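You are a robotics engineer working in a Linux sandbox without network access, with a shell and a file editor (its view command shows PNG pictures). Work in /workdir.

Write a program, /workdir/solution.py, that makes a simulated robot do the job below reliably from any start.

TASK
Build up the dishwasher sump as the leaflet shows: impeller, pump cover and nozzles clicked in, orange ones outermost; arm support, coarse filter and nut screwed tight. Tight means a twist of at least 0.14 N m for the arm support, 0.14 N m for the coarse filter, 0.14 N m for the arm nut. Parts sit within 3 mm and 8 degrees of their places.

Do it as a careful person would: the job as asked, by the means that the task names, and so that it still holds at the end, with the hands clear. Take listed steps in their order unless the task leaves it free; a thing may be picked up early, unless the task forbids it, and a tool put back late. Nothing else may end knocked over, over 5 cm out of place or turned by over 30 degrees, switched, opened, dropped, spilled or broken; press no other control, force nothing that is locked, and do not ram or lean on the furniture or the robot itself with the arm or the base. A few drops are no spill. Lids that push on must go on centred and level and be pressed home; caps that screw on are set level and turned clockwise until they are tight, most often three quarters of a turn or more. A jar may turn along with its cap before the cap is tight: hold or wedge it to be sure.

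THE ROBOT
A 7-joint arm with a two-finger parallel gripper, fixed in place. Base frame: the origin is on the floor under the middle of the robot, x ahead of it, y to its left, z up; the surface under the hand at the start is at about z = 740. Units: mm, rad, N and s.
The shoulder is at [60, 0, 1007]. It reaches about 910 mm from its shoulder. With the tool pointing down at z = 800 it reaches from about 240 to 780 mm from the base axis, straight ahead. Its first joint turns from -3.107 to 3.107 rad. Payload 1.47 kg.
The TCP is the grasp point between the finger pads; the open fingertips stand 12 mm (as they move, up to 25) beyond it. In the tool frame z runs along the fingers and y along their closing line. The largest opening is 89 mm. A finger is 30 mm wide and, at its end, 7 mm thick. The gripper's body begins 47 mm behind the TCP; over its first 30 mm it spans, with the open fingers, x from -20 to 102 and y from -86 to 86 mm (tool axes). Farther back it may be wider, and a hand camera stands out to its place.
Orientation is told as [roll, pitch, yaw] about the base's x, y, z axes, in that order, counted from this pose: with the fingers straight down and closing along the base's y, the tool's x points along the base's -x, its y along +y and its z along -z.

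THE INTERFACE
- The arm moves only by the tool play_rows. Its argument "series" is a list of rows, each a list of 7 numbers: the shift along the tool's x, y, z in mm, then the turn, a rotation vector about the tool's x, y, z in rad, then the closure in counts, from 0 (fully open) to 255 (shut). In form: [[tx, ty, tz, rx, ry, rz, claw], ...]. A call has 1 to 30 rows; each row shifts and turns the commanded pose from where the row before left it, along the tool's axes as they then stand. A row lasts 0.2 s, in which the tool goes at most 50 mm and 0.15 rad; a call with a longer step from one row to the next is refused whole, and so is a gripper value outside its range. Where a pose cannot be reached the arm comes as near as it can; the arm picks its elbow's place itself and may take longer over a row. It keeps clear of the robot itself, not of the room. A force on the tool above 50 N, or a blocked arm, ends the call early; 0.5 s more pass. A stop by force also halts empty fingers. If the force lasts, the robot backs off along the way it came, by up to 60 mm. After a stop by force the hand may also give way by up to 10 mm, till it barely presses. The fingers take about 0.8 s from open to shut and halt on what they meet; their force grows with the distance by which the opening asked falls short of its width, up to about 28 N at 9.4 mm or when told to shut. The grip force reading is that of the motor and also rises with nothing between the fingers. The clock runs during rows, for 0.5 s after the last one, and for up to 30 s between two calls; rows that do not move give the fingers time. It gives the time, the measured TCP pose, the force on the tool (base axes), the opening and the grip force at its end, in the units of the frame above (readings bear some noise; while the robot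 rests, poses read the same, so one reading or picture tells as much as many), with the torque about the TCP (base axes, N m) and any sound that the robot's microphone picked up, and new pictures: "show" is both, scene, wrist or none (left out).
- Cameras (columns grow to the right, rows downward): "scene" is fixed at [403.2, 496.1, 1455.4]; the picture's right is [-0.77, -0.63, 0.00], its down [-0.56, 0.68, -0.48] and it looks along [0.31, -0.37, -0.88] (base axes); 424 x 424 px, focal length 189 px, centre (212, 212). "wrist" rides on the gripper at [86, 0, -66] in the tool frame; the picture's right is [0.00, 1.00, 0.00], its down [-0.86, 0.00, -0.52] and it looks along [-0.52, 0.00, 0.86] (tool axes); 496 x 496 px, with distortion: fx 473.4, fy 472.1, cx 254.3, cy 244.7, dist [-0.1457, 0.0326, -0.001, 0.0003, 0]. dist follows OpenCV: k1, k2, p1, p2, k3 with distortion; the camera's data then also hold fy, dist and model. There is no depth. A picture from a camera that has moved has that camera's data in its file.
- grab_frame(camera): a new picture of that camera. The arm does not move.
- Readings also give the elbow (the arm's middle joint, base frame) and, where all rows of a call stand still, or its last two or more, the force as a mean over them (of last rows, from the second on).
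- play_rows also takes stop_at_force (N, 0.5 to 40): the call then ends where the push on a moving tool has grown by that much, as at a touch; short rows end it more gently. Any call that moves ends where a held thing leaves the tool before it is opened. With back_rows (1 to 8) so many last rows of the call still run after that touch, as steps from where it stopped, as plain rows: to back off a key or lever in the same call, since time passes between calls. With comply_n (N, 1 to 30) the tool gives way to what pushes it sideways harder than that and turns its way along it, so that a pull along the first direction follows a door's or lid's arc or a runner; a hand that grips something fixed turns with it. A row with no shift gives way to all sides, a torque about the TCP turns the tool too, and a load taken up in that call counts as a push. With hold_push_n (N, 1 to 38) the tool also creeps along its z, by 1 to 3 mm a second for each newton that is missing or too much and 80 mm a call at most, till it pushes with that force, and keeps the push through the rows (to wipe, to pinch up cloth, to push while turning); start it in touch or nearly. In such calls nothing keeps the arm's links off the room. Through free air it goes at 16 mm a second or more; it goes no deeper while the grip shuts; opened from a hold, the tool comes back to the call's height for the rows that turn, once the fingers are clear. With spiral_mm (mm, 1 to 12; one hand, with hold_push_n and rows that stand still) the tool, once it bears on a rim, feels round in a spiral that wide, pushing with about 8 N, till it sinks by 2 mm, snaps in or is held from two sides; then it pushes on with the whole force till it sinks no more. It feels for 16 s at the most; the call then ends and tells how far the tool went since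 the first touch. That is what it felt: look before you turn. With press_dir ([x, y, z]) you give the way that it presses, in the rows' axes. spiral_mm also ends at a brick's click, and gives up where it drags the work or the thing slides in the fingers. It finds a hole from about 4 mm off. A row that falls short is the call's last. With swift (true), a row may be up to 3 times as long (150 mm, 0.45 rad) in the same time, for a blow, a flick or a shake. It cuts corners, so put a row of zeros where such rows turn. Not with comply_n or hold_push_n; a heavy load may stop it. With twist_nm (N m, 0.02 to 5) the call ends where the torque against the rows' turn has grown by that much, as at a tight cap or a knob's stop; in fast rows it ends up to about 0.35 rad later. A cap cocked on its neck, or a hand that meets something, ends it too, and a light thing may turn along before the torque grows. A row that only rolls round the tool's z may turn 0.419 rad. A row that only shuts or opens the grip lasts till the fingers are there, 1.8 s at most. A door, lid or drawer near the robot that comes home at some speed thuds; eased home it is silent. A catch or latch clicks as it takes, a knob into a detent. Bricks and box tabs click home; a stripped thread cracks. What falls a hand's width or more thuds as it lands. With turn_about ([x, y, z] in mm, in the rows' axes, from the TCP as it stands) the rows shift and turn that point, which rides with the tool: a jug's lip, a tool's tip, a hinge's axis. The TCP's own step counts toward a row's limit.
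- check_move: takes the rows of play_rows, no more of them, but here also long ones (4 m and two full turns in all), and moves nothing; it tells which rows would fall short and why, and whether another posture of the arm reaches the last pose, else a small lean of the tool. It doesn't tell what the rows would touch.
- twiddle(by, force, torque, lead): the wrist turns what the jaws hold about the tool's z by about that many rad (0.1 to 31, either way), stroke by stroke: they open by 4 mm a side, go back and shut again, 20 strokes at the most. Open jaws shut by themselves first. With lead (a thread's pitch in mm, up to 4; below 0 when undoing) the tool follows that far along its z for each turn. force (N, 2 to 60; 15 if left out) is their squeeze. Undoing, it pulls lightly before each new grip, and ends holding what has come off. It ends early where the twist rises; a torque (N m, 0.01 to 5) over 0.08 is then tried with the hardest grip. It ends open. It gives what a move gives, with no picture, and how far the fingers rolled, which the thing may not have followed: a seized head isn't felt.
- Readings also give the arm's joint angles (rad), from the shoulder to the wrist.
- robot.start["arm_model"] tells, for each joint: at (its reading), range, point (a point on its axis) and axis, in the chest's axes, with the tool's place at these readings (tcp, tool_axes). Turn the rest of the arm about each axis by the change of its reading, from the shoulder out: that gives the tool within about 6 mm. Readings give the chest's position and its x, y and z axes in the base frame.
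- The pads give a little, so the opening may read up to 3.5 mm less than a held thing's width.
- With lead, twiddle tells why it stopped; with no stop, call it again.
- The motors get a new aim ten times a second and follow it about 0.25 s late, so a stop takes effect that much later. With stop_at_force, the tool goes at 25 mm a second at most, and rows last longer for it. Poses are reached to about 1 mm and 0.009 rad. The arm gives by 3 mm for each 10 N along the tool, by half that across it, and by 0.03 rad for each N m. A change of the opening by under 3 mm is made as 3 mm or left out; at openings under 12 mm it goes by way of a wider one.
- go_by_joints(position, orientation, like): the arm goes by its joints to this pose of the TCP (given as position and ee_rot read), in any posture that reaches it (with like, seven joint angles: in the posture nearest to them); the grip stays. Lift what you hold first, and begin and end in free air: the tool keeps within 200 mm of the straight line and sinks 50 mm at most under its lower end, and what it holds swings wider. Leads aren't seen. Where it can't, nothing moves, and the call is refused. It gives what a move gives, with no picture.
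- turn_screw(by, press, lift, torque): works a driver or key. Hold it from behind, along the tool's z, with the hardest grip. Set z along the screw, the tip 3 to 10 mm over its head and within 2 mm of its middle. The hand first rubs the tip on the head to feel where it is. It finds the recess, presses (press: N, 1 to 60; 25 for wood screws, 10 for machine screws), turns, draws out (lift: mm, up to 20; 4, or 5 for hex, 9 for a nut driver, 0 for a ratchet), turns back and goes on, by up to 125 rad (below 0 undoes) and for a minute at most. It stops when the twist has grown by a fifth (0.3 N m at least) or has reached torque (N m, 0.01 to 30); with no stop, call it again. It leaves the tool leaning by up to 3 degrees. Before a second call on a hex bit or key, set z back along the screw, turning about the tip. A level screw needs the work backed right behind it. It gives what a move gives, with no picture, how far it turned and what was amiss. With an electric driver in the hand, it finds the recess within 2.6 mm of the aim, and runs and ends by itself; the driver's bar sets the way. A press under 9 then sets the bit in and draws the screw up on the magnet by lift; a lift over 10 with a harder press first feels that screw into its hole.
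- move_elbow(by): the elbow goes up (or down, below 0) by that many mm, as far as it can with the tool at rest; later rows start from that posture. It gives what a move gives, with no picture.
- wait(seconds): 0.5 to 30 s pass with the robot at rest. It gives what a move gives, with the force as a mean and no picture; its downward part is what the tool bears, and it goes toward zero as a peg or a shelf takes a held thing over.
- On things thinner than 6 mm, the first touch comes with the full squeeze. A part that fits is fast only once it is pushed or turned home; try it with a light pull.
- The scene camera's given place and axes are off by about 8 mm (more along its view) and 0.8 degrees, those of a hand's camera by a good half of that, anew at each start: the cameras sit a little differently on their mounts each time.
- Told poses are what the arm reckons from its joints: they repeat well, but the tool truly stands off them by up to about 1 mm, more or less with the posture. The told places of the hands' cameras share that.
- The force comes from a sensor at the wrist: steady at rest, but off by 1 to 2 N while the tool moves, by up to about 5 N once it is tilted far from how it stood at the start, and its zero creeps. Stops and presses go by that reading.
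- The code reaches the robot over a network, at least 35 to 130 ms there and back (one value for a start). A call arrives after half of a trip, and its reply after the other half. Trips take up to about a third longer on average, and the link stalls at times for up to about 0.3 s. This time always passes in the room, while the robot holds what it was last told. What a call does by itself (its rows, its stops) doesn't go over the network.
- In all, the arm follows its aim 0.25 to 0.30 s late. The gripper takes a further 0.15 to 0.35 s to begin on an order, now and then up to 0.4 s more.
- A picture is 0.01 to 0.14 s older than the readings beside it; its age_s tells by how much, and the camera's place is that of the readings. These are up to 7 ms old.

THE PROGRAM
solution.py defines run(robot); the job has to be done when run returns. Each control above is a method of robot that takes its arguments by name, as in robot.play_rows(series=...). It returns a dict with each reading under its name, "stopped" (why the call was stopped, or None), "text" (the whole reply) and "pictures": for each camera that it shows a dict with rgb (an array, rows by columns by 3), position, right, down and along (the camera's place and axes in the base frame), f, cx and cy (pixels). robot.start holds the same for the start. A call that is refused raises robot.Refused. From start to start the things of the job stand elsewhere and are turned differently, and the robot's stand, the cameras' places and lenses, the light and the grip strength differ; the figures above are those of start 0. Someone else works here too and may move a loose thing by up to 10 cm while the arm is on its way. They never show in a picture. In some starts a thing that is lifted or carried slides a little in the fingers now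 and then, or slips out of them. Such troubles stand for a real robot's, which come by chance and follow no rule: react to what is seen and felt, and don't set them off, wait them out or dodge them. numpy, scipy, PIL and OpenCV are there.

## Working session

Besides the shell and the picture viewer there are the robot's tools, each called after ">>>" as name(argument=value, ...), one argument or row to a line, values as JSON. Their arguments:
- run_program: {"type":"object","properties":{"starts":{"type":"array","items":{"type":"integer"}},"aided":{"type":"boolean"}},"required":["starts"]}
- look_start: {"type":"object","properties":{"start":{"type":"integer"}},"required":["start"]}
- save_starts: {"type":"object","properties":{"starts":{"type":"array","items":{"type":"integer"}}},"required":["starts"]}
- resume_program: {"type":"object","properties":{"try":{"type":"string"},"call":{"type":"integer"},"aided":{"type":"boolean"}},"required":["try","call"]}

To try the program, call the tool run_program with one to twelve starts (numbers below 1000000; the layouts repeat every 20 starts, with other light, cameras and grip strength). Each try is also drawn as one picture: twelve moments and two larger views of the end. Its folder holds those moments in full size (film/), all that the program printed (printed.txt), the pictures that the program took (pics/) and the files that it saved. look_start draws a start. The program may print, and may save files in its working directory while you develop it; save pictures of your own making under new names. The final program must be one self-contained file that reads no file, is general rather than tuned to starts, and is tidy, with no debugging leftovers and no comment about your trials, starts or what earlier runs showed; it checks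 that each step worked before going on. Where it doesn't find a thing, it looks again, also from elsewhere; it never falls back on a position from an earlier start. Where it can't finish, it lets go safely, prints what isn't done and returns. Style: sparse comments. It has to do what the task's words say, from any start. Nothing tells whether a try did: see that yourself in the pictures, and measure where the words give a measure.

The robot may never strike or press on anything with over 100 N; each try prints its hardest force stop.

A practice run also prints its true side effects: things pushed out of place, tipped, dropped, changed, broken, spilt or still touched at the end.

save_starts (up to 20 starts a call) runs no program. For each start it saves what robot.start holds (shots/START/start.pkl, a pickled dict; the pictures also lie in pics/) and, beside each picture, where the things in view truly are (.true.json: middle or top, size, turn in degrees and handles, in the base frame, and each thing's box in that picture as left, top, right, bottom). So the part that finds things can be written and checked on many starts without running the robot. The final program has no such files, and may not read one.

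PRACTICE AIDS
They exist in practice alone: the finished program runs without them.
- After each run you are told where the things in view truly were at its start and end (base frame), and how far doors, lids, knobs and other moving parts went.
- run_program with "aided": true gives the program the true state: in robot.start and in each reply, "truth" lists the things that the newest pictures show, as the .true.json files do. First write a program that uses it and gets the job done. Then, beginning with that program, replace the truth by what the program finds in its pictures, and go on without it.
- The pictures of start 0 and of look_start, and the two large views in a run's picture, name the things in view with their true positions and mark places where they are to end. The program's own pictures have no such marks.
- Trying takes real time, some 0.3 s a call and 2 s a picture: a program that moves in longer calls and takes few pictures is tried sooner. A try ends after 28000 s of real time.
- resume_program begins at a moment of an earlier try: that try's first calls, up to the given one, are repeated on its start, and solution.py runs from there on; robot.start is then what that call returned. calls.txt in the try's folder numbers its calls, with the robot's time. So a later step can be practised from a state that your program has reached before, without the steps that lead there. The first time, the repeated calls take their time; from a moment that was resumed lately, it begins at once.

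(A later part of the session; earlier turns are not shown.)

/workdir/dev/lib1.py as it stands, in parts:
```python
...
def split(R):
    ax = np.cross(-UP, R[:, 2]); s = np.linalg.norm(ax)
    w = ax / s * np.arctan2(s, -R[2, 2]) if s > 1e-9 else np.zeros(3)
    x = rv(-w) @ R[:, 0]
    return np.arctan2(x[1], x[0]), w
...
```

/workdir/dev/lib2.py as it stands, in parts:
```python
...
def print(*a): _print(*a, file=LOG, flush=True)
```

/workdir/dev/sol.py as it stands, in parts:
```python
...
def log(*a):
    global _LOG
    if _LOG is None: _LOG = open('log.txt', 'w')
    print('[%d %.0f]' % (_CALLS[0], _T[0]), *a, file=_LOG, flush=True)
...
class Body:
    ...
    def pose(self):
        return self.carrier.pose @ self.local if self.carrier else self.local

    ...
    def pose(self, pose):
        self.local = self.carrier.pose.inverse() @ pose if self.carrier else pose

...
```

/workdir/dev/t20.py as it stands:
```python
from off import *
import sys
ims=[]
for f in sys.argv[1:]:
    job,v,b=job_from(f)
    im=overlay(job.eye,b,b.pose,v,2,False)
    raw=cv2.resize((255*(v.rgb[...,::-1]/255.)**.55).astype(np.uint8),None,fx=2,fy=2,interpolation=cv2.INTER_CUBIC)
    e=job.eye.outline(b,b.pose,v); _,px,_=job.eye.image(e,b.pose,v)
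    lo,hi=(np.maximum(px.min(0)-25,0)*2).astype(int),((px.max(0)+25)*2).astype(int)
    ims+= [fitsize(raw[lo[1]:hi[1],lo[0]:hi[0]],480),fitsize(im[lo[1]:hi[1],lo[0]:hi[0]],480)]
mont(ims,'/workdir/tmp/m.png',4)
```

```bash
cd /workdir; cat > dev/lg.sh <<'E'
#!/bin/bash
# lg.sh RUN FROM TO: compact log of calls FROM..TO
awk -v a=$2 -v b=$3 '{n=substr($1,2)+0; if (n>=a && n<=b) print}' /workdir/runs/$1/log.txt | grep -v "\] way \|\] landed" | sed "s/play_ //; s/'series': //; s/stop_at_force/saf/; s/, 'show': 'wrist'/ pic/; s/; the commanded pose.*//; s/the force on the tool chang//; s/  */ /g; s/ moved \[[^]]*\]//" | cut -c1-${4:-190}
E
chmod +x dev/lg.sh; dev/lg.sh 022_start69 380 396; echo; dev/lg.sh 022_start68 440 491 | head -70
```

```text
[380 859] . {19 pic} p [444.9, 47.0, 947.5] F [ 0. -0.2 -0.7] T [-0.05, 0.02, 0.0] w 31.5 
[380 859] still #122 arm nut share 0.33 tool [ 0.3 -0.3 -0. ] rot [0. 0. 0.] ERR [-0.34 -0.15 -0.88] tilt 0.2/0.0 yaw 61.0/141.0
[380 859] slid #123 arm nut share 0.50 tool [-4.14 -0.21 3.7 ] rot [-0. -2.09 0. ] ERR [ 2.9 -3.16 -4.6 ] tilt 1.9/0.0 yaw 61.0/141.0
[380 859] base #124 sump share 0.70 tool [ 0.02 -0.25 -0. ] rot [ 0. 0. -0.15] ERR [ 0.23 -0.69 0.47] tilt 0.0/0.0 yaw -88.8/-89.0
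[381 860] . {2} p [442.5, 48.8, 931.9] F [ 0. 0.1 -0.2] T [-0.03, -0.02, -0.01] w 31.5 
[382 862] . {6, 'saf': 4} p [443.1, 49.3, 921.6] F [0. 0.2 0.3] T [-0.03, 0.02, 0.0] w 31.5 STOP in row 5: 
[382 862] contact [ 1.05 0.32 -0.55]
[383 863] . {3} p [443.2, 49.1, 921.6] F [ 0.1 0.2 -0.2] T [-0.04, 0.02, 0.0] w 31.5 
[384 864] . {2} p [443.2, 49.1, 921.6] F [ 0.2 0.2 -0.3] T [-0.03, 0.0, 0.0] w 31.5 
[385 871] . {29, 'twist_nm': 0.12} p [447.1, 45.3, 921.7] F [-0.5 0.6 3.6] T [-0.02, 0.06, 0.0] w 31.5 
[385 871] screw -0.168 [-1.04 -1.18 7.24] 0.0
[386 877] . {29, 'twist_nm': 0.12} p [441.7, 44.9, 921.7] F [-0.5 1.1 3.5] T [-0.03, 0.04, 0.0] w 31.5 
[386 877] screw 1.902 [-0.35 1.33 7.26] 0.0
[387 879] . {7, 'twist_nm': 0.12} p [441.3, 46.2, 921.7] F [-0.6 0.4 3.5] T [-0.08, -0.01, -0.01] w 31.5 
[387 879] screw 2.323 [0.26 1.23 7.26] -0.01
[388 880] . {1} p [441.1, 46.2, 920.6] F [0. 0.4 1. ] T [-0.04, 0.01, 0.0] w 41.6 
[389 881] . {1} p [444.1, 46.9, 919.5] F [ 0.1 0.2 -0.4] T [-0.05, 0.0, -0.01] w 41.6 
[390 884] . {13} p [443.8, 46.6, 919.5] F [ 0.2 0.2 -0.2] T [-0.04, 0.01, -0.01] w 42.0 
[391 886] . {2} p [444.1, 46.4, 919.7] F [ 0.2 0.4 -0.4] T [-0.07, 0.02, 0.0] w 42.0 
[392 887] . {1} p [444.2, 46.4, 919.7] F [ 0.2 0.3 -0.1] T [-0.05, 0.04, -0.01] w 0.0 
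[393 888] . {29, 'twist_nm': 0.12} p [444.1, 46.9, 919.7] F [ 0.7 -0.4 2. ] T [-0.12, -0.06, -0.01] w 0.0 STOP in row 3: the held thing left the tool
[393 888] TROUBLE the fingers lost the arm nut
[394 889] . {3} p [444.4, 47.0, 919.8] F [0.2 0.2 0.4] T [-0.06, 0.02, -0.01] w 0.0 
[394 889] LOST arm nut [444.75 46.85 899.58]
[395 893] . {13 pic} p [407.7, 3.1, 1024.9] F [ 1. 0.1 -0. ] T [-0.01, 0.11, -0.01] w 0.0 
[396 894] . {4 pic} p [398.2, 80.5, 1024.9] F [0.9 0.6 0.1] T [-0.01, 0.13, 0.02] w 0.0 
[396 894] search arm nut None [444.75 46.85 899.58] [343.45 22.69 747.92]
[396 894] TROUBLE there is no way to take the arm nut
[396 894] TROUBLE there is no way to take the arm nut
[396 894] TROUBLE there is no way to take the arm nut

[440 956] . {3} p [357.0, 433.3, 806.5] F [1. 0. 0.5] T [-0.02, 0.15, 0.0] w 31.7 
[441 960] . {14 pic} p [629.3, 158.1, 947.9] F [ 0.6 -0.3 0.7] T [-0.08, 0.08, 0.01] w 31.7 
[441 960] still #135 arm nut share 0.27 tool [ 0.23 -0.17 0. ] rot [0. 0. 0.] ERR [-0.83 0.89 -0. ] tilt 0.1/0.0 yaw 92.8/-37.0
[441 960] slid #136 arm nut share 0.45 tool [-4.5 -0.02 4.03] rot [ 0. -1.78 -0. ] ERR [ 2.76 -2.19 -4.04] tilt 1.7/0.0 yaw 92.8/-37.0
[441 960] base #137 sump share 0.70 tool [ 0.61 -0. 0. ] rot [ 0. -0. -0.02] ERR [-0.57 -0.42 0.45] tilt 0.0/0.0 yaw -101.8/-102.0
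[442 961] . {2} p [626.1, 161.2, 933.3] F [0.6 0. 0.9] T [-0.02, 0.09, 0.01] w 31.7 
[443 962] . {6, 'saf': 4} p [625.2, 162.3, 922.6] F [ 0.6 -0.1 1.2] T [-0.04, 0.09, 0.01] w 31.7 STOP in row 5: 
[443 962] contact [-0.88 0.54 -0.37]
[444 964] . {3} p [625.3, 162.4, 922.6] F [ 0.6 -0. 0.9] T [-0.04, 0.11, 0.02] w 31.7 
[445 964] . {2} p [625.3, 162.4, 922.6] F [0.6 0.1 0.8] T [-0.06, 0.08, 0.01] w 31.7 
[446 971] . {29, 'twist_nm': 0.12} p [634.9, 159.2, 922.6] F [ 1.5 -0.4 4.4] T [-0.04, 0.16, 0.01] w 31.7 
[446 971] screw 0.225 [ 1.81 -0.11 7.31] 0.0
[447 977] . {28, 'twist_nm': 0.12} p [626.8, 154.2, 922.4] F [0.4 0.1 3.5] T [-0.02, 0.08, 0.01] w 31.7 
[447 977] screw 2.309 [-0.28 -1.08 7.14] 0.0
[448 978] . {1} p [626.8, 154.1, 921.0] F [0.8 0.1 1.9] T [-0.05, 0.12, 0.0] w 41.9 
[449 979] . {1} p [628.5, 159.5, 918.6] F [0.5 0.3 0.9] T [-0.05, 0.07, 0.01] w 41.6 
[450 982] . {13} p [629.8, 160.0, 921.5] F [1.7 0.9 3.5] T [0.07, 0.06, 0.0] w 41.9 
[451 983] . {2} p [629.8, 159.9, 920.7] F [1.7 1. 6.4] T [0.12, 0.02, 0.0] w 42.2 
[452 985] . {1} p [630.7, 162.7, 925.2] F [ 3.4 3.3 10.3] T [0.16, 0.1, -0.02] w 0.0 
[453 995] . {29, 'twist_nm': 0.12} p [631.2, 152.4, 924.3] F [ 5. 1.4 12.5] T [-0.02, -0.19, 0.0] w 0.0 
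[453 995] TROUBLE the fingers lost the arm nut
[454 996] . {3} p [631.3, 151.6, 924.2] F [ 4.8 1.1 12.5] T [-0.05, -0.19, 0.0] w 0.0 
[454 996] LOST arm nut [629.87 155.16 898.31]
[455 998] . {6 pic} p [588.5, 99.0, 1015.5] F [ 0.4 -0.1 1.4] T [-0.05, 0.14, 0.0] w 0.0 
[455 998] unwind [ 0. -0.09 0.18 2.16 0.01 0.63 0. ]
[456 1000] . {5} p [522.5, 85.8, 1120.1] F [ 0. -0.1 0.9] T [-0.02, 0.1, 0.01] w 0.0 
[457 1001] . go_by [ 0.19 -0.03 -0. 1.75 0. 1.42 0. ] p [521.9, 86.2, 1079.2] F [ 0.9 -0.2 0.7] T [0.02, 0.12, 0.01] w 0.0 dq [-0.17 -0. 0.17 0. 0. -0. -0. ]
[458 1003] . {6 pic} p [591.5, 102.1, 1023.6] F [0.9 0.2 0.8] T [-0.04, 0.11, 0.0] w 0.0 
[459 1004] . {4 pic} p [569.7, 181.5, 1023.2] F [0.4 0.4 0.6] T [-0.04, 0.11, 0.02] w 0.0 
[459 1004] search arm nut None [629.87 155.16 898.31] [489.33 100.65 747.9 ]
[459 1004] route arm nut [489.33 100.65 747.9 ] Hold(width=31.5, low=2.5, high=13, across=None) 0.0 1.7689707952679017 None
[460 1006] . {1} p [569.6, 181.6, 1023.2] F [0.5 0.1 0.7] T [-0.04, 0.11, 0.01] w 46.1 
[461 1012] . {26 pic} p [489.3, 101.1, 817.9] F [-6.6 -1.5 14.4] T [0.29, -0.2, 0.16] w 46.1 
[461 1012] measure #138 arm nut share 0.05 tool [-1.36 -1.12 0.03] rot [0. 0. 0.] 
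[462 1017] . {19 pic} p [450.6, 51.3, 1017.7] F [0.5 0. 1.2] T [-0.04, 0.16, 0.0] w 46.1 
[463 1018] . {4 pic} p [431.0, 128.2, 1023.8] F [0.6 0.6 1. ] T [-0.03, 0.15, 0.03] w 46.1 
[463 1018] search arm nut None [489.33 100.65 747.9 ] []
[464 1023] . {17 pic} p [-83.4, 342.9, 1140.6] F [-0. -0.3 0.9] T [-0.08, 0.04, 0.03] w 46.1 
[465 1025] . {8 pic} p [156.6, 358.6, 1139.7] F [ 1.2 -0.2 0.8] T [-0.09, 0.1, 0.03] w 46.1 
[466 1028] . {8 pic} p [356.5, 222.8, 1140.3] F [ 1. -0.4 0.7] T [-0.04, 0.13, 0.03] w 46.1 
[467 1030] . {8 pic} p [431.1, -6.0, 1138.1] F [ 0.6 -0.4 0.6] T [-0.04, 0.12, 0.0] w 46.1 
[468 1032] . {8 pic} p [349.3, -233.4, 1139.1] F [ 0.6 -0.2 0.7] T [-0.02, 0.13, -0.02] w 46.1 
[469 1034] . {9 pic} p [536.4, -442.0, 1128.7] F [ 0.9 -0.6 0.9] T [0.02, 0.11, -0.02] w 46.1 
[470 1037] . {9 pic} p [681.8, -190.5, 1130.4] F [0.8 0.4 1.1] T [0.0, 0.16, -0.02] w 46.1 
[471 1039] . {9 pic} p [701.9, 101.2, 1130.4] F [0.6 0.5 0.8] T [-0.05, 0.14, -0.01] w 46.1 
[471 1039] unwind [ 2.24 -0.7 -1.58 1.49 -0.96 1.14 0.5 ]
[472 1042] . {6} p [524.7, 72.4, 1121.8] F [-0.1 -0.4 0.8] T [0.0, 0.16, 0.03] w 46.1 
[473 1044] . go_by [ 0.16 -0.03 -0. 1.75 0. 1.42 -0. ] p [524.3, 73.3, 1080.0] F [0.5 0.1 0.8] T [-0.04, 0.07, 0.01] w 46.1 
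[474 1047] . {10 pic} p [592.1, 372.9, 1128.5] F [0.6 0.4 1. ] T [-0.08, 0.12, 0.01] w 46.1 
[475 1049] . {9 pic} p [374.6, 567.8, 1128.6] F [0.4 0.4 0.6] T [-0.06, 0.12, 0.05] w 46.1 
[476 1052] . {9 pic} p [93.6, 648.6, 1129.0] F [0.3 0.2 0.9] T [-0.09, 0.11, 0.06] w 46.1 
[477 1054] . {9 pic} p [-194.3, 597.7, 1128.3] F [0.2 0.2 1. ] T [-0.15, 0.05, 0.06] w 46.1 
[477 1054] search arm nut 13 [489.33 100.65 747.9 ] []
[478 1058] . {10 pic} p [33.7, 369.2, 1137.6] F [ 0.8 -0.3 0.9] T [-0.11, 0.11, 0.05] w 46.1 
[479 1060] . {8 pic} p [267.9, 306.8, 1137.4] F [1. 0. 1.] T [-0.09, 0.11, 0.01] w 46.1 
[480 1062] . {8 pic} p [413.7, 113.8, 1137.5] F [ 0.6 -0.3 1.1] T [-0.08, 0.13, -0.01] w 46.1 
[481 1064] . {8 pic} p [409.5, -128.5, 1138.1] F [ 0.6 -0.3 1. ] T [-0.02, 0.12, -0.02] w 46.1 
[482 1067] . {8 pic} p [255.9, -313.5, 1137.9] F [ 0.5 -0.2 1.3] T [0.0, 0.18, -0.05] w 46.1 
[483 1069] . {9 pic} p [364.6, -574.0, 1129.5] F [ 1.2 -0.6 1. ] T [0.04, 0.18, -0.07] w 46.1 
[484 1072] . {9 pic} p [585.3, -382.5, 1128.5] F [0.7 0.6 0.9] T [-0.03, 0.13, -0.06] w 46.1 
[485 1074] . {9 pic} p [700.4, -113.3, 1127.8] F [0.8 0.4 1.1] T [0.01, 0.18, -0.01] w 46.1 
[486 1076] . {9 pic} p [685.2, 178.3, 1128.3] F [0.5 0.4 1. ] T [-0.02, 0.13, 0.01] w 46.1 
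[487 1079] . {9 pic} p [544.0, 434.2, 1128.0] F [0.2 0. 1.1] T [-0.03, 0.15, 0.05] w 46.1 
[488 1081] . {9 pic} p [304.9, 602.4, 1129.2] F [0.3 0.4 1.2] T [-0.11, 0.1, 0.02] w 46.1 
[489 1084] . {9 pic} p [16.0, 648.9, 1129.1] F [0.4 0.3 0.8] T [-0.12, 0.09, 0.06] w 46.1 
[489 1084] search arm nut -6 [489.33 100.65 747.9 ] [718.68 166.81 747.9 ]
[489 1084] TROUBLE there is no way to take the arm nut
[489 1084] TROUBLE there is no way to take the arm nut
[489 1084] TROUBLE there is no way to take the arm nut
[490 1092] . {1} p [16.3, 648.9, 1129.1] F [0.7 0.2 1.1] T [-0.11, 0.09, 0.06] w 89.0 
```

```bash
cd /workdir; cat > dev/t33.py <<'E'
import re, glob, sys, numpy as np
np.set_printoptions(suppress=True, precision=1, linewidth=200)
pat = re.compile(r'\[(\d+) \d+\] (still|slid) #(\d+) (.*) share (\S+) moved \[(.*?)\] tool \[(.*?)\] rot \[(.*?)\] (?:ERR \[(.*?)\] tilt (\S+)/(\S+))?')
v = lambda s: np.array(s.split(), float)
for f in sorted(sum((glob.glob('/workdir/runs/%s*/log.txt' % a) for a in sys.argv[1:]), [])):
    M = [m for m in map(pat.match, open(f)) if m]
    for a, b in zip(M[::2], M[1::2]):
        s0, s1 = float(a[5]), float(b[5]); used = s1 > 1.2 * s0 + 0.06
        e0 = v(a[9]) if a[9] else np.zeros(3); e1 = v(b[9]) if b[9] else np.zeros(3)
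        if used or np.abs(e0).max() > 1.6 or s0 < 0.4 or (a[9] and abs(float(a[10]) - float(a[11])) > 1.6):
            print(f.split('/')[-2][4:].replace('start', ''), a[3], a[4][:10].ljust(10), 'USED' if used else '    ', s0, s1, 'still', v(a[7])[:1], 'err', e0, 'slid', v(b[7])[::2], v(b[8])[1].round(1), 'err', e1, 'tilt', a[10], b[10], a[11])
E
python3 dev/t33.py 022
```

```text
61 7 check valv USED 0.34 0.57 still [-0.2] err [-0.5 -0.2 -0.3] slid [-5.4  5.3] 1.1 err [-5.7  0.5 -5.6] tilt 0.2 1.0 2.0
61 14 impeller        0.36 0.41 still [1.6] err [0.2 0.5 0.2] slid [-0.6  2.4] -0.2 err [-1.9  0.2 -2.2] tilt 0.3 0.1 1.0
61 19 pump cover USED 0.26 0.44 still [2.3] err [0.9 0.1 3.3] slid [-0.6  4.7] -2.3 err [-2.   0.4 -1.4] tilt 0.1 2.4 0.0
61 26 arm suppor USED 0.38 0.58 still [1.] err [0.  0.4 0.2] slid [0.8 1.2] -0.0 err [-0.1  0.2 -1.1] tilt 110.6 110.6 111.0
61 32 arm suppor      0.36 0.31 still [-0.3] err [-0.1  1.2  0.1] slid [ 0.4 -1.4] -0.3 err [-0.7  1.7  1.5] tilt 0.3 0.6 0.0
61 45 fine filte      0.39 0.42 still [0.8] err [ 1.4  0.7 -0.6] slid [0.5 0.1] 0.6 err [ 1.2  0.5 -0.7] tilt 0.3 0.6 0.0
61 80 blue nozzl USED 0.51 0.7 still [-0.2] err [ 0.5  0.8 -0.3] slid [-2.7  2.7] -0.4 err [-2.   0.4 -3. ] tilt 0.4 0.1 0.0
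61 96 blue nozzl USED 0.56 0.76 still [0.3] err [1.4 1.  0.8] slid [-2.6  3.3] -0.0 err [-1.2 -0.2 -2.5] tilt 0.2 0.2 0.0
61 103 blue nozzl USED 0.5 0.67 still [-1.] err [ 0.1  0.6 -0. ] slid [-3.2  2.4] -0.3 err [-2.   1.2 -2.4] tilt 0.3 0.5 1.0
61 107 blue nozzl      0.7 0.71 still [0.9] err [-1.6 -0.9 -2. ] slid [0.8 0.1] -0.3 err [-1.7 -1.1 -2.1] tilt 0.4 0.6 0.0
61 111 blue nozzl USED 0.52 0.7 still [-0.5] err [ 0.1  0.6 -0.3] slid [-3.   2.6] -0.3 err [-2.4  0.9 -2.9] tilt 0.2 0.4 0.0
61 115 blue nozzl      0.61 0.66 still [-0.] err [-1.5 -1.6 -2.6] slid [-0.  -0.2] -1.6 err [-1.5 -1.6 -2.4] tilt 0.1 1.6 2.0
61 139 arm nut         0.35 0.46 still [-0.1] err [-0.6  1.6 -1. ] slid [-6.3  5.9] -3.2 err [ 2.2 -4.  -6.9] tilt 0.1 3.1 0.0
64 9 check valv USED 0.45 0.63 still [0.7] err [-0.7  0.  -0.4] slid [-1.1  1.8] -0.9 err [-1.9  0.7 -2.5] tilt 0.2 0.9 1.0
64 13 check valv USED 0.3 0.55 still [-1.4] err [-1.1 -0.4 -0.4] slid [-4.1  2.8] -1.2 err [-2.7 -2.6 -3.2] tilt 0.4 1.1 0.0
67 7 check valv      0.4 0.49 still [-0.3] err [-0.4  0.1 -0.3] slid [-7.6  7.2] 8.0 err [-4.4  2.  -9.5] tilt 0.1 7.9 2.0
67 10 check valv USED 0.23 0.58 still [-1.] err [-0.6 -0.2  0.3] slid [-4.2  3.5] -0.9 err [-3.6 -1.6 -3.1] tilt 0.3 0.6 1.0
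67 45 fine filte      0.31 0.33 still [0.5] err [ 1.6  0.1 -0.2] slid [ 0.8 -2.4] 0.1 err [1.8 0.4 2.2] tilt 0.2 0.1 0.0
67 97 blue nozzl USED 0.51 0.7 still [0.3] err [-0.1  0.1 -0.3] slid [-2.2  2.5] -0.0 err [-2.5 -0.  -2.9] tilt 0.3 0.4 1.0
67 102 blue nozzl      0.63 0.65 still [0.7] err [-0.8  1.6 -2.6] slid [ 1.3 -0.7] -0.4 err [-0.5  1.1 -1.9] tilt 0.8 1.1 1.0
67 136 arm nut         0.36 0.47 still [0.5] err [ 0.   0.8 -0.1] slid [-0.8  1.5] 1.0 err [-0.7  0.1 -1.9] tilt 0.1 1.0 0.0
67 139 arm nut    USED 0.38 0.54 still [0.6] err [-0.1  0.  -0.3] slid [-0.9  1.7] 0.3 err [ 0.6 -1.3 -2. ] tilt 0.0 0.3 0.0
68 9 check valv USED 0.28 0.52 still [-2.1] err [-1.7 -0.2 -0.1] slid [-4.4  2.7] -0.5 err [-3.7 -1.2 -2.8] tilt 0.6 0.3 1.0
68 26 arm suppor USED 0.37 0.61 still [-0.9] err [-0.3 -0.9  0.3] slid [-1.1  0.5] -0.3 err [-0.3 -1.1 -0.2] tilt 110.1 109.8 110.0
68 32 arm suppor USED 0.31 0.51 still [-0.1] err [0.  0.3 2.3] slid [-0.9  3.3] -0.2 err [ 0.5 -0.3 -1. ] tilt 0.1 0.1 0.0
68 46 fine filte      0.34 0.39 still [-0.9] err [ 0.3 -0.4  0.5] slid [-0.2  0.6] 1.1 err [ 0.9 -0.  -0.1] tilt 0.1 1.0 0.0
68 68 spray arm       0.31 0.36 still [-0.3] err [-0.  -0.2  0.3] slid [ 0.4 -0.6] 1.0 err [0.2 0.5 0.9] tilt 0.2 1.2 0.0
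68 88 orange noz      0.58 0.68 still [-0.4] err [-0.3 -0.8  0.2] slid [-2.   1.6] 0.2 err [-1.6 -1.8 -1.4] tilt 0.3 0.5 2.0
68 101 blue nozzl USED 0.51 0.69 still [0.7] err [ 0.7 -0.2  0.3] slid [-1.5  2.2] -0.3 err [-1.5 -0.3 -1.9] tilt 0.3 0.2 0.0
68 119 orange noz USED 0.32 0.55 still [0.] err [-0.1 -0.4 -0.2] slid [-1.9  1.9] 0.2 err [-1.5 -1.7 -2.1] tilt 0.3 0.5 3.0
68 135 arm nut    USED 0.27 0.45 still [0.2] err [-0.8  0.9 -0. ] slid [-4.5  4. ] -1.8 err [ 2.8 -2.2 -4. ] tilt 0.1 1.7 0.0
69 7 check valv USED 0.26 0.57 still [-1.7] err [-1.9 -0.3 -0.7] slid [-4.2  3. ] -0.2 err [-4.2 -1.5 -3.7] tilt 0.1 0.3 0.0
69 28 arm suppor      0.44 0.55 still [-2.1] err [ 0.2 -0.8 -1.6] slid [-1.3 -0.8] 0.8 err [ 0.1 -1.4 -0.8] tilt 0.2 1.0 0.0
69 41 fine filte      0.39 0.39 still [-1.4] err [ 0.1 -0.6 -0.4] slid [ 0.2 -2.3] 0.3 err [1.3 0.5 1.9] tilt 0.4 0.1 0.0
69 46 coarse fil      0.36 0.49 still [0.9] err [-0.6 -0.3 -0.5] slid [-0.5  5.6] 0.8 err [-2.9 -3.8 -4.5] tilt 0.2 0.8 0.0
69 49 coarse fil USED 0.38 0.52 still [-1.3] err [ 1.4 -0.6 -0. ] slid [-1.3  0.9] 0.7 err [ 1.3 -0.8 -0.9] tilt 0.4 0.3 0.0
69 122 arm nut    USED 0.33 0.5 still [0.3] err [-0.3 -0.1 -0.9] slid [-4.1  3.7] -2.1 err [ 2.9 -3.2 -4.6] tilt 0.2 1.9 0.0
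74 7 check valv USED 0.31 0.54 still [-1.1] err [-2.1 -1.  -1.2] slid [-4.6  3.6] -0.2 err [-5.6 -1.5 -4.8] tilt 0.5 0.4 1.0
74 30 arm suppor      0.29 0.31 still [-1.4] err [ 0.6  0.8 -2.8] slid [-2.   5.7] 3.9 err [ 5.   4.  -4.7] tilt 0.0 3.9 0.0
74 38 filter scr USED 0.31 0.61 still [2.1] err [0.2 2.1 1.8] slid [0.5 2.5] 0.6 err [ 0.1  0.5 -0.7] tilt 0.2 0.7 0.0
74 45 fine filte USED 0.32 0.53 still [-0.5] err [-0.8 -0.4 -1.2] slid [ 1.9 -2.9] 0.2 err [ 1.1 -0.8  2.1] tilt 0.0 0.2 0.0
74 48 fine filte      0.3 0.37 still [1.6] err [ 0.7  0.2 -0.7] slid [ 1.7 -2.1] 0.1 err [0.9 0.1 1.4] tilt 0.0 0.1 0.0
74 53 coarse fil USED 0.35 0.59 still [-1.4] err [-1.4 -0.6  2.4] slid [1.7 1.3] 0.4 err [-0.9 -0.5 -0.9] tilt 0.1 0.4 0.0
74 71 spray arm       0.32 0.35 still [-0.2] err [-1.  -0.4 -0.2] slid [-1.4  0.8] -0.6 err [-0.8 -1.6 -1. ] tilt 0.1 0.6 0.0
74 91 orange noz USED 0.54 0.71 still [-0.9] err [-0.2  0.6 -0.5] slid [-3.2  2. ] -0.9 err [-2.4 -0.1 -2.5] tilt 0.2 1.0 0.0
74 100 blue nozzl USED 0.49 0.7 still [-0.] err [-0.7 -0.2 -0.4] slid [-2.4  2.3] -0.5 err [-3.  -0.2 -2.6] tilt 0.1 0.5 0.0
74 108 blue nozzl USED 0.42 0.64 still [-0.6] err [-0.1 -0.1 -0.3] slid [-3.   2.4] -0.1 err [-2.5 -0.6 -2.6] tilt 0.2 0.2 2.0
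74 115 orange noz USED 0.41 0.67 still [0.2] err [-0.7  0.6 -1.1] slid [-2.3  2.5] 0.4 err [-2.1 -1.5 -3.6] tilt 0.1 0.4 2.0
74 119 orange noz      0.62 0.63 still [-0.1] err [-2.1 -2.2 -3.2] slid [ 0.5 -0.6] -0.8 err [-1.9 -1.6 -2.7] tilt 0.2 0.9 2.0
74 137 arm nut    USED 0.35 0.54 still [0.1] err [-0.6  0.8 -1.6] slid [-1.7  1.8] 0.2 err [ 0.4 -0.8 -3.4] tilt 0.1 0.3 0.0
76 7 check valv USED 0.36 0.58 still [-1.3] err [-0.8 -2.1 -1.8] slid [-3.5  2. ] -1.4 err [-0.7 -4.2 -3.8] tilt 0.2 1.3 1.0
76 14 impeller        0.53 0.37 still [0.2] err [-1.6 -0.8 -1.7] slid [-2.8  3.3] -0.2 err [-4.6 -1.2 -5. ] tilt 0.1 0.3 0.0
76 24 arm suppor USED 0.37 0.55 still [-0.9] err [-0.6  2.2 -2.4] slid [ 0.3 -3. ] 0.2 err [-0.8 -0.7 -0.8] tilt 0.1 0.3 0.0
76 39 fine filte      0.29 0.32 still [0.5] err [ 0.3  0.5 -1.3] slid [0.  0.7] -0.4 err [-0.2  0.4 -2. ] tilt 0.1 0.4 0.0
76 44 coarse fil USED 0.52 0.69 still [-0.5] err [-0.5  0.5 -1.5] slid [-0.2 -1. ] -0.2 err [-0.5 -0.4 -0.8] tilt 0.2 0.2 1.0
76 76 orange noz      0.67 0.72 still [-1.8] err [-1.3 -0.7 -1.1] slid [-3.4  1.8] 0.2 err [-2.9 -0.6 -2.8] tilt 0.3 0.2 2.0
76 122 arm nut         0.36 0.42 still [2.] err [ 1.5 -1.   1.4] slid [-0.6  3.6] -9.8 err [ 1.1 -0.9 -3. ] tilt 0.2 9.9 0.0
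76 125 arm nut    USED 0.35 0.51 still [1.1] err [0. 0. 0.] slid [-1.4  2.5] -0.4 err [0. 0. 0.] tilt None None None
77 7 check valv USED 0.43 0.58 still [-0.7] err [-1.6 -0.3 -1.6] slid [-3.3  2.3] -1.5 err [-4.2 -0.3 -4. ] tilt 0.1 1.6 1.0
77 14 impeller   USED 0.23 0.59 still [-2.5] err [-0.3 -0.7 -1.1] slid [-5.   1.6] -0.4 err [-2.6 -0.3 -3.1] tilt 0.1 0.3 0.0
77 31 arm suppor USED 0.43 0.69 still [-1.4] err [-0.1 -2.  -0.9] slid [-1.5  0.8] -0.2 err [-0.1 -2.1 -1.7] tilt 111.0 110.9 111.0
77 34 arm suppor      0.51 0.58 still [-2.2] err [-0.1 -0.2 -2.4] slid [-1.8  0. ] 1.0 err [-0.  -0.1 -2. ] tilt 0.3 1.2 0.0
77 37 arm suppor      0.39 0.49 still [-0.4] err [-1.  -0.3  0.1] slid [-0.6  1. ] -0.4 err [-0.9 -0.6 -0.9] tilt 0.3 0.2 0.0
77 52 fine filte      0.32 0.34 still [-0.2] err [ 0.  -0.4 -0.5] slid [-0.6  0.9] 0.3 err [-0.4 -0.2 -1.4] tilt 0.2 0.4 0.0
77 130 arm nut    USED 0.34 0.55 still [1.] err [0. 0. 0.] slid [-1.2  2. ] -0.5 err [0. 0. 0.] tilt None None None
```

```bash
cd /workdir/dev; export OMP_NUM_THREADS=1 OPENBLAS_NUM_THREADS=1; python3 t20.py ../runs/022_start69/o122.pkl ../runs/022_start68/o135.pkl
```

```text
(no output)
```

View /workdir/tmp/m.png

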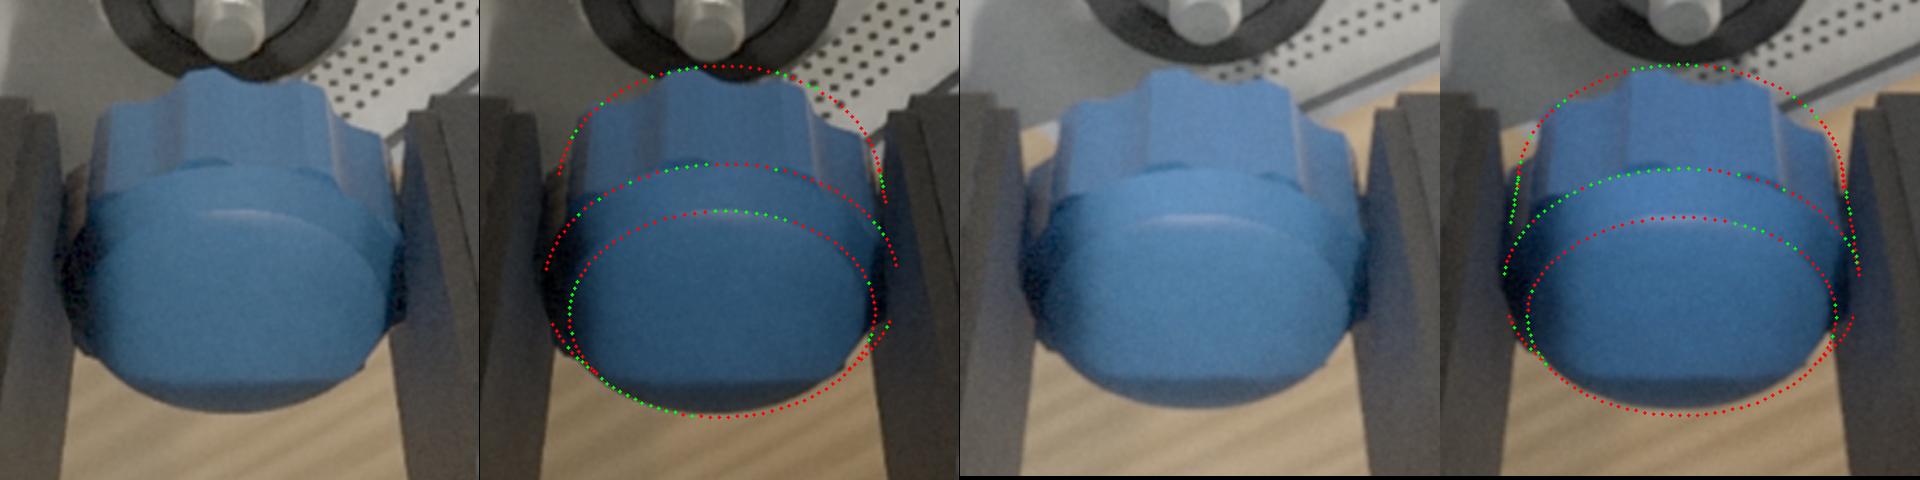

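```bash
cd /workdir && wc -l dev/src/*.py dev/hooks.py && cat dev/src/a_base.py dev/src/b_shapes.py
```

```text
  105 dev/src/a_base.py
  184 dev/src/b_shapes.py
  148 dev/src/c_arm.py
  210 dev/src/d_vision.py
  162 dev/src/e_find.py
  259 dev/src/f_plan.py
  281 dev/src/g_work.py
  308 dev/src/h_job.py
   89 dev/hooks.py
 1746 total
"""Builds up the dishwasher sump in the order of its leaflet.

Parts are found by colour and measured by fitting their edges in wrist pictures.
Lengths are in mm, angles in rad.
"""
import contextlib
import functools
import itertools
from typing import NamedTuple

import cv2
import numpy as np
from scipy.ndimage import distance_transform_edt, maximum_filter
from scipy.spatial import cKDTree
from scipy.spatial.transform import Rotation

TABLE = 740.0
X, Y, Z = np.eye(3)
DOWN = np.diag([-1.0, 1.0, -1.0])
norm = np.linalg.norm


class Trouble(Exception):
    """A step did not work out."""


class Refusal(Trouble):
    """The robot refused a call."""


def turn(vector):
    return cv2.Rodrigues(np.asarray(vector, float))[0]


def rotvec(R):
    return cv2.Rodrigues(np.ascontiguousarray(R))[0].ravel()


def wrap(angle, period=2 * np.pi):
    return (angle + period / 2) % period - period / 2


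def ramp(value, start, end):
    return np.clip((value - start) / (end - start), 0, 1)


def flat(angle):
    return np.array([np.cos(angle), np.sin(angle), 0.0])


def bearing(vector):
    return np.arctan2(vector[1], vector[0])


def between(a, b):
    return np.arctan2(norm(np.cross(a, b)), a @ b)


def swing(a, b):
    """The least rotation that takes direction a to direction b."""
    axis = np.cross(a, b)
    return turn(axis / norm(axis) * between(a, b)) if norm(axis) > 1e-9 else np.eye(3)


def hand(heading, lean=0.0):
    """Tool axes with the camera on the side of heading and the fingers leaning that way."""
    return turn(Z * (heading - np.pi)) @ turn(Y * lean) @ DOWN


class Pose:
    def __init__(self, p=(0, 0, 0), R=np.eye(3)):
        self.p, self.R = np.array(p, float), R

    def __matmul__(self, other):
        return Pose(self.out(other.p), self.R @ other.R)

    def __add__(self, shift):
        return Pose(self.p + shift, self.R)

    def inverse(self):
        return Pose(-self.p @ self.R, self.R.T)

    def out(self, points):
        return points @ self.R.T + self.p

    def into(self, points):
        return (points - self.p) @ self.R

    def turned(self, R, pivot):
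        return Pose(R @ (self.p - pivot) + pivot, R @ self.R)

    def back(self, distance):
        return self + -distance * self.R[:, 2]

    @property
    def axis(self):
        return self.R[:, 2]

    @property
    def yaw(self):
        return bearing(self.R[:, 0])


def gap(points, others):
    return cKDTree(others).query(points)[0].min()
class Sweep:
    """An (r, z) outline swept round a rectangular core; a solid of revolution if there is none."""
    CELL = 0.2

    def __init__(self, outline, at=(0, 0), core=(0, 0), taper=0.0):
        self.outline = np.array(outline, float)
        self.at, self.core, self.taper = np.array(at, float), np.array(core, float), taper
        self.corner = np.array([0, self.outline[:, 1].min() - 2])
        cells = (self.outline - self.corner) / self.CELL
        mask = np.zeros(cells.max(0).astype(int)[::-1] + 12, np.uint8)
        cv2.fillPoly(mask, [np.round(cells * 16).astype(np.int32)], 1, shift=4)
        self.depth = self.CELL * (cv2.distanceTransform(mask, cv2.DIST_L2, 3)
                                  - cv2.distanceTransform(1 - mask, cv2.DIST_L2, 3))

    def inside(self, points):
        """How deep the points lie in the solid."""
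        x, y = np.abs(points[..., 0] - self.at[0]), np.abs(points[..., 1] - self.at[1])
        r = np.hypot(np.maximum(x - self.core[0], 0), np.maximum(y - self.core[1] + self.taper * x, 0))
        rows, columns = self.depth.shape
        return self.depth[np.clip((points[..., 2] - self.corner[1]) / self.CELL + 0.5, 0, rows - 1).astype(int),
                          np.minimum(r / self.CELL + 0.5, columns - 1).astype(int)]

    def loop(self, r, z, step):
        """Points and tangents once round the core."""
        a, b = self.core
        arc = np.linspace(0, np.pi / 2, 16)
        quarter = np.vstack([[a + r, 0], np.c_[a + r * np.cos(arc), b - self.taper * a + r * np.sin(arc)], [0, b + r]])
        length = np.r_[0, np.cumsum(norm(np.diff(quarter, axis=0), axis=1) + 1e-6)]
        count = max(2, int(length[-1] / step))
        s = (np.arange(count) + 0.5) / count * length[-1]
        here, ahead = (np.c_[np.interp(s + d, length, quarter[:, 0]), np.interp(s + d, length, quarter[:, 1])]
                       for d in (-0.02, 0.02))
        way = (ahead - here) / (norm(ahead - here, axis=1)[:, None] + 1e-9)
        return np.vstack([np.c_[here * sign + self.at, np.full(count, z), way * sign, np.zeros(count)]
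                          for sign in itertools.product((1, -1), repeat=2)])

    def sides(self):
        return [(a, b) for a, b in zip(self.outline, np.roll(self.outline, -1, 0)) if a[0] or b[0]]

    def edges(self, step):
        return np.vstack([self.loop(r, z, min(step, r / 2 + self.core.max())) for r, z in self.outline if r > 0])

    def limbs(self, eye, step):
        """The lines along which round walls turn away from the eye."""
        lines = [np.zeros((0, 6))]
        sight = eye[:2] - self.at
        for (r, z0), (r1, z1) in self.sides():
            if r == r1 and z1 > z0 + 2 and r < norm(sight) and not self.core.any():
                z = np.linspace(z0 + 0.5, z1 - 0.5, int((z1 - z0) / step) + 2)
                for sign in (1, -1):
                    foot = self.at + r * flat(bearing(sight) + sign * np.arccos(r / norm(sight)))[:2]
                    lines.append(np.c_[np.tile(foot, (len(z), 1)), z, np.tile(Z, (len(z), 1))])
        return np.vstack(lines)

    def skin(self, step, caps=True):
        rings = [self.loop(r, z, step)[:, :3] for a, b in self.sides() if caps or a[0] == b[0]
                 for r, z in np.linspace(a, b, int(norm(b - a) / step) + 1, endpoint=False)]
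        if self.core.any():
            x, y = np.meshgrid(*(np.linspace(-c, c, int(2 * c / step) + 2) for c in self.core))
            top = np.c_[x.ravel() + self.at[0], y.ravel() + self.at[1], np.full(x.size, self.outline[-1, 1])]
            rings.append(top[np.abs(y.ravel()) <= self.core[1] - self.taper * np.abs(x.ravel())])
        return np.vstack(rings)


def block(r, z0, z1, **where):
    return Sweep([(0, z0), (r, z0), (r, z1), (0, z1)], **where)


class Shape:
    """A main solid, less its holes, with fittings. Its origin is the middle of its underside.

    tilts: how its axis stands when it rests on the table. period: after what turn it looks the same.
    """

    def __init__(self, colour, main, holes=(), fittings=(), tilts=(0,), period=0.0):
        self.colour, self.main, self.holes, self.fittings = colour, main, holes, fittings
        self.tilts, self.period = np.radians(tilts), period
        size = 2 * (main.core.max() + main.outline[:, 0].max())
        self.step = np.clip(size / 40, 0.8, 3.0)
        self.skin = self.gather(lambda sweep: sweep.skin(np.clip(size / 25, 2.0, 4.5), sweep not in holes))
        self.lines = self.gather(lambda sweep: sweep.edges(self.step))
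        self.low, self.high = self.skin.min(0) - 0.5, self.skin.max(0) + 0.5
        self.height = self.skin[:, 2].max()
        self.middle = Z * self.height / 2
        self.radius = norm(self.skin - self.middle, axis=1).max()
        self.small = self.radius < 16

    def gather(self, sample):
        points = sample(self.main)
        for hole in self.holes:
            points = points[hole.inside(points) < -0.3]
        return np.vstack([points] + [sample(sweep) for sweep in (*self.holes, *self.fittings)])

    def solid(self, points):
        full = self.main.inside(points) > 0.45
        for hole in self.holes:
            full[full] = hole.inside(points[full]) < -0.3
        for fitting in self.fittings:
            full |= fitting.inside(points) > 0.45
        return full

    def edges(self, eye):
        return np.vstack([self.lines] + [sweep.limbs(eye, self.step) for sweep in (self.main, *self.fittings)])

    def resting(self, spot, yaw=0.0, tilt=0.0, level=TABLE):
        """Its pose when it rests on a level surface with its middle over the spot."""
        R = turn(Z * yaw) @ turn(Y * tilt)
        return Pose([*(spot[:2] - (R @ self.middle)[:2]), level - (self.skin @ R[2]).min()], R)


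NECK, WELL, PUMP, DRAIN = (65, 0), (-70, 0), (0, -50), (0, 52)
JETS = (50, 95, 140)
NOZZLE = [(0, 0), (4, 0), (4.8, 1), (4.8, 7), (8.5, 7), (8.5, 16), (6, 19.3), (1.8, 19.3), (0, 19.3)]
SHAPES = {
    'sump': Shape(
        'grey', Sweep([(0, 38), (30.2, 38), (30.2, 73), (26.1, 73), (26.1, 66), (19.2, 66), (19.2, 42), (0, 42)],
                      core=(109.8, 59.8)),
        holes=[block(40.75, 4.4, 42, at=WELL), block(23.8, 36.2, 42, at=PUMP), block(9.85, 34.2, 42, at=DRAIN),
               block(33.8, 36.2, 42, at=NECK)],
        fittings=[Sweep([(33.8, 36.2), (36.6, 36.2), (36.6, 50), (33.8, 50)], at=NECK),
                  Sweep([(40.75, 0), (44, 0), (44, 40), (40.75, 40)], at=WELL),
                  Sweep([(0, 4.4), (19, 4.4), (19, 15), (16, 18), (0, 18)], at=WELL),
                  block(4, 36.2, 49, at=NECK), block(2.5, 36.2, 47, at=PUMP)], period=2 * np.pi),
    'diverter disc': Shape(
        'green', Sweep([(4.4, 0), (32.5, 0), (32.5, 4), (9, 4), (9, 15), (8, 16), (4.4, 16)]),
        holes=[block(6.9, 0, 4, at=21 * flat(a)[:2]) for a in (0, 2 * np.pi / 3)], period=2 * np.pi),
    'check valve': Shape(
        'red', Sweep([(0, 0), (9.3, 0), (9.3, 6.8), (6, 6.8), (6, 22.4), (4.5, 23.9), (0, 23.9)]), tilts=(0, 101)),
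    'impeller': Shape(
        'white', Sweep([(2.8, 0), (19.7, 0), (19.7, 2.4), (7, 2.4), (7, 17), (6, 17.9), (2.8, 17.9)])),
    'pump cover': Shape('dark', Sweep([(0, 0), (23.4, 0), (23.4, 23.4), (22, 24.9), (0, 24.9)])),
    'arm support': Shape(
        'dark', Sweep([(0, 13.4), (38.8, 13.4), (38.8, 1), (39.9, 0), (42, 0), (42, 16.5), (40.5, 18), (15, 18),
                       (15, 62.8), (10, 62.8), (10, 101), (8.3, 102.7), (4, 102.7), (4, 112), (2.9, 113.3), (0, 113.3)]),
        tilts=(0, 110.8)),
    'filter screen': Shape(
        'grey', block(25, 0, 3, core=(110, 60)),
        holes=[block(16.3, 0, 3, at=NECK), block(40.75, 0, 3, at=WELL)],
        fittings=[Sweep([(40.75, 0), (45, 0), (45, 14), (40.75, 14)], at=WELL), block(1, 3, 17, core=(4, 25))],
        period=2 * np.pi),
    'fine filter': Shape(
        'grey', Sweep([(36, 0), (39, 0), (39, 76), (40, 76), (40, 86), (36, 86)]), tilts=(0, 90)),
    'coarse filter': Shape(
        'blue', Sweep([(0, 82.8), (21.5, 82.8), (21.5, 0), (24, 0), (24, 82.8), (40.8, 82.8), (40.8, 85.7), (0, 85.7)]),
        fittings=[block(1, 85.7, 101.2, core=(21, 4.4))], tilts=(0, 78), period=np.pi),
    'bearing ring': Shape('white', Sweep([(10.5, 0), (18, 0), (18, 10), (11.5, 10), (10.5, 9)])),
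    'spray arm': Shape(
        'grey', block(6, 0, 16, core=(150, 18), taper=0.074),
        holes=[block(10.4, 0, 16)] + [block(5.15, 8.5, 16, at=(side * r, 0)) for r in JETS for side in (1, -1)],
        fittings=[Sweep([(10.4, 16), (19, 16), (19, 20), (10.4, 20)])], period=np.pi),
    'blue nozzle': Shape('blue', Sweep(NOZZLE), tilts=(0, 90)),
    'orange nozzle': Shape('orange', Sweep(NOZZLE), tilts=(0, 90)),
    'thrust washer': Shape('dark', Sweep([(10.5, 0), (15.8, 0), (15.8, 7.4), (10.8, 7.4), (10.5, 7)])),
    'arm nut': Shape('blue', Sweep([(0, 0), (15.4, 0), (15.4, 13), (13, 15.9), (0, 15.9)])),
    'nozzle holder': Shape('tan', block(1, 0, 10, core=(64, 41.5)), period=np.pi),
    'leaflet': Shape('grey', block(1, 0, 8, core=(147.5, 209)), tilts=(60,)),
}


class Body:
    """A thing in the room; it moves along with its carrier, if it has one, and may be screwed fast to it."""

    def __init__(self, name, pose):
        self.name, self.shape = name, SHAPES[name]
        self.carrier, self.local, self.fast = None, pose, False

    @property
    def pose(self):
        return self.carrier.pose @ self.local if self.carrier else self.local

    @pose.setter
    def pose(self, pose):
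        self.local = self.carrier.pose.inverse() @ pose if self.carrier else pose

    @property
    def middle(self):
        return self.pose.out(self.shape.middle)

    def ride(self, carrier):
        pose, self.carrier = self.pose, carrier
        self.pose = pose

    def skin(self):
        return self.pose.out(self.shape.skin)
```

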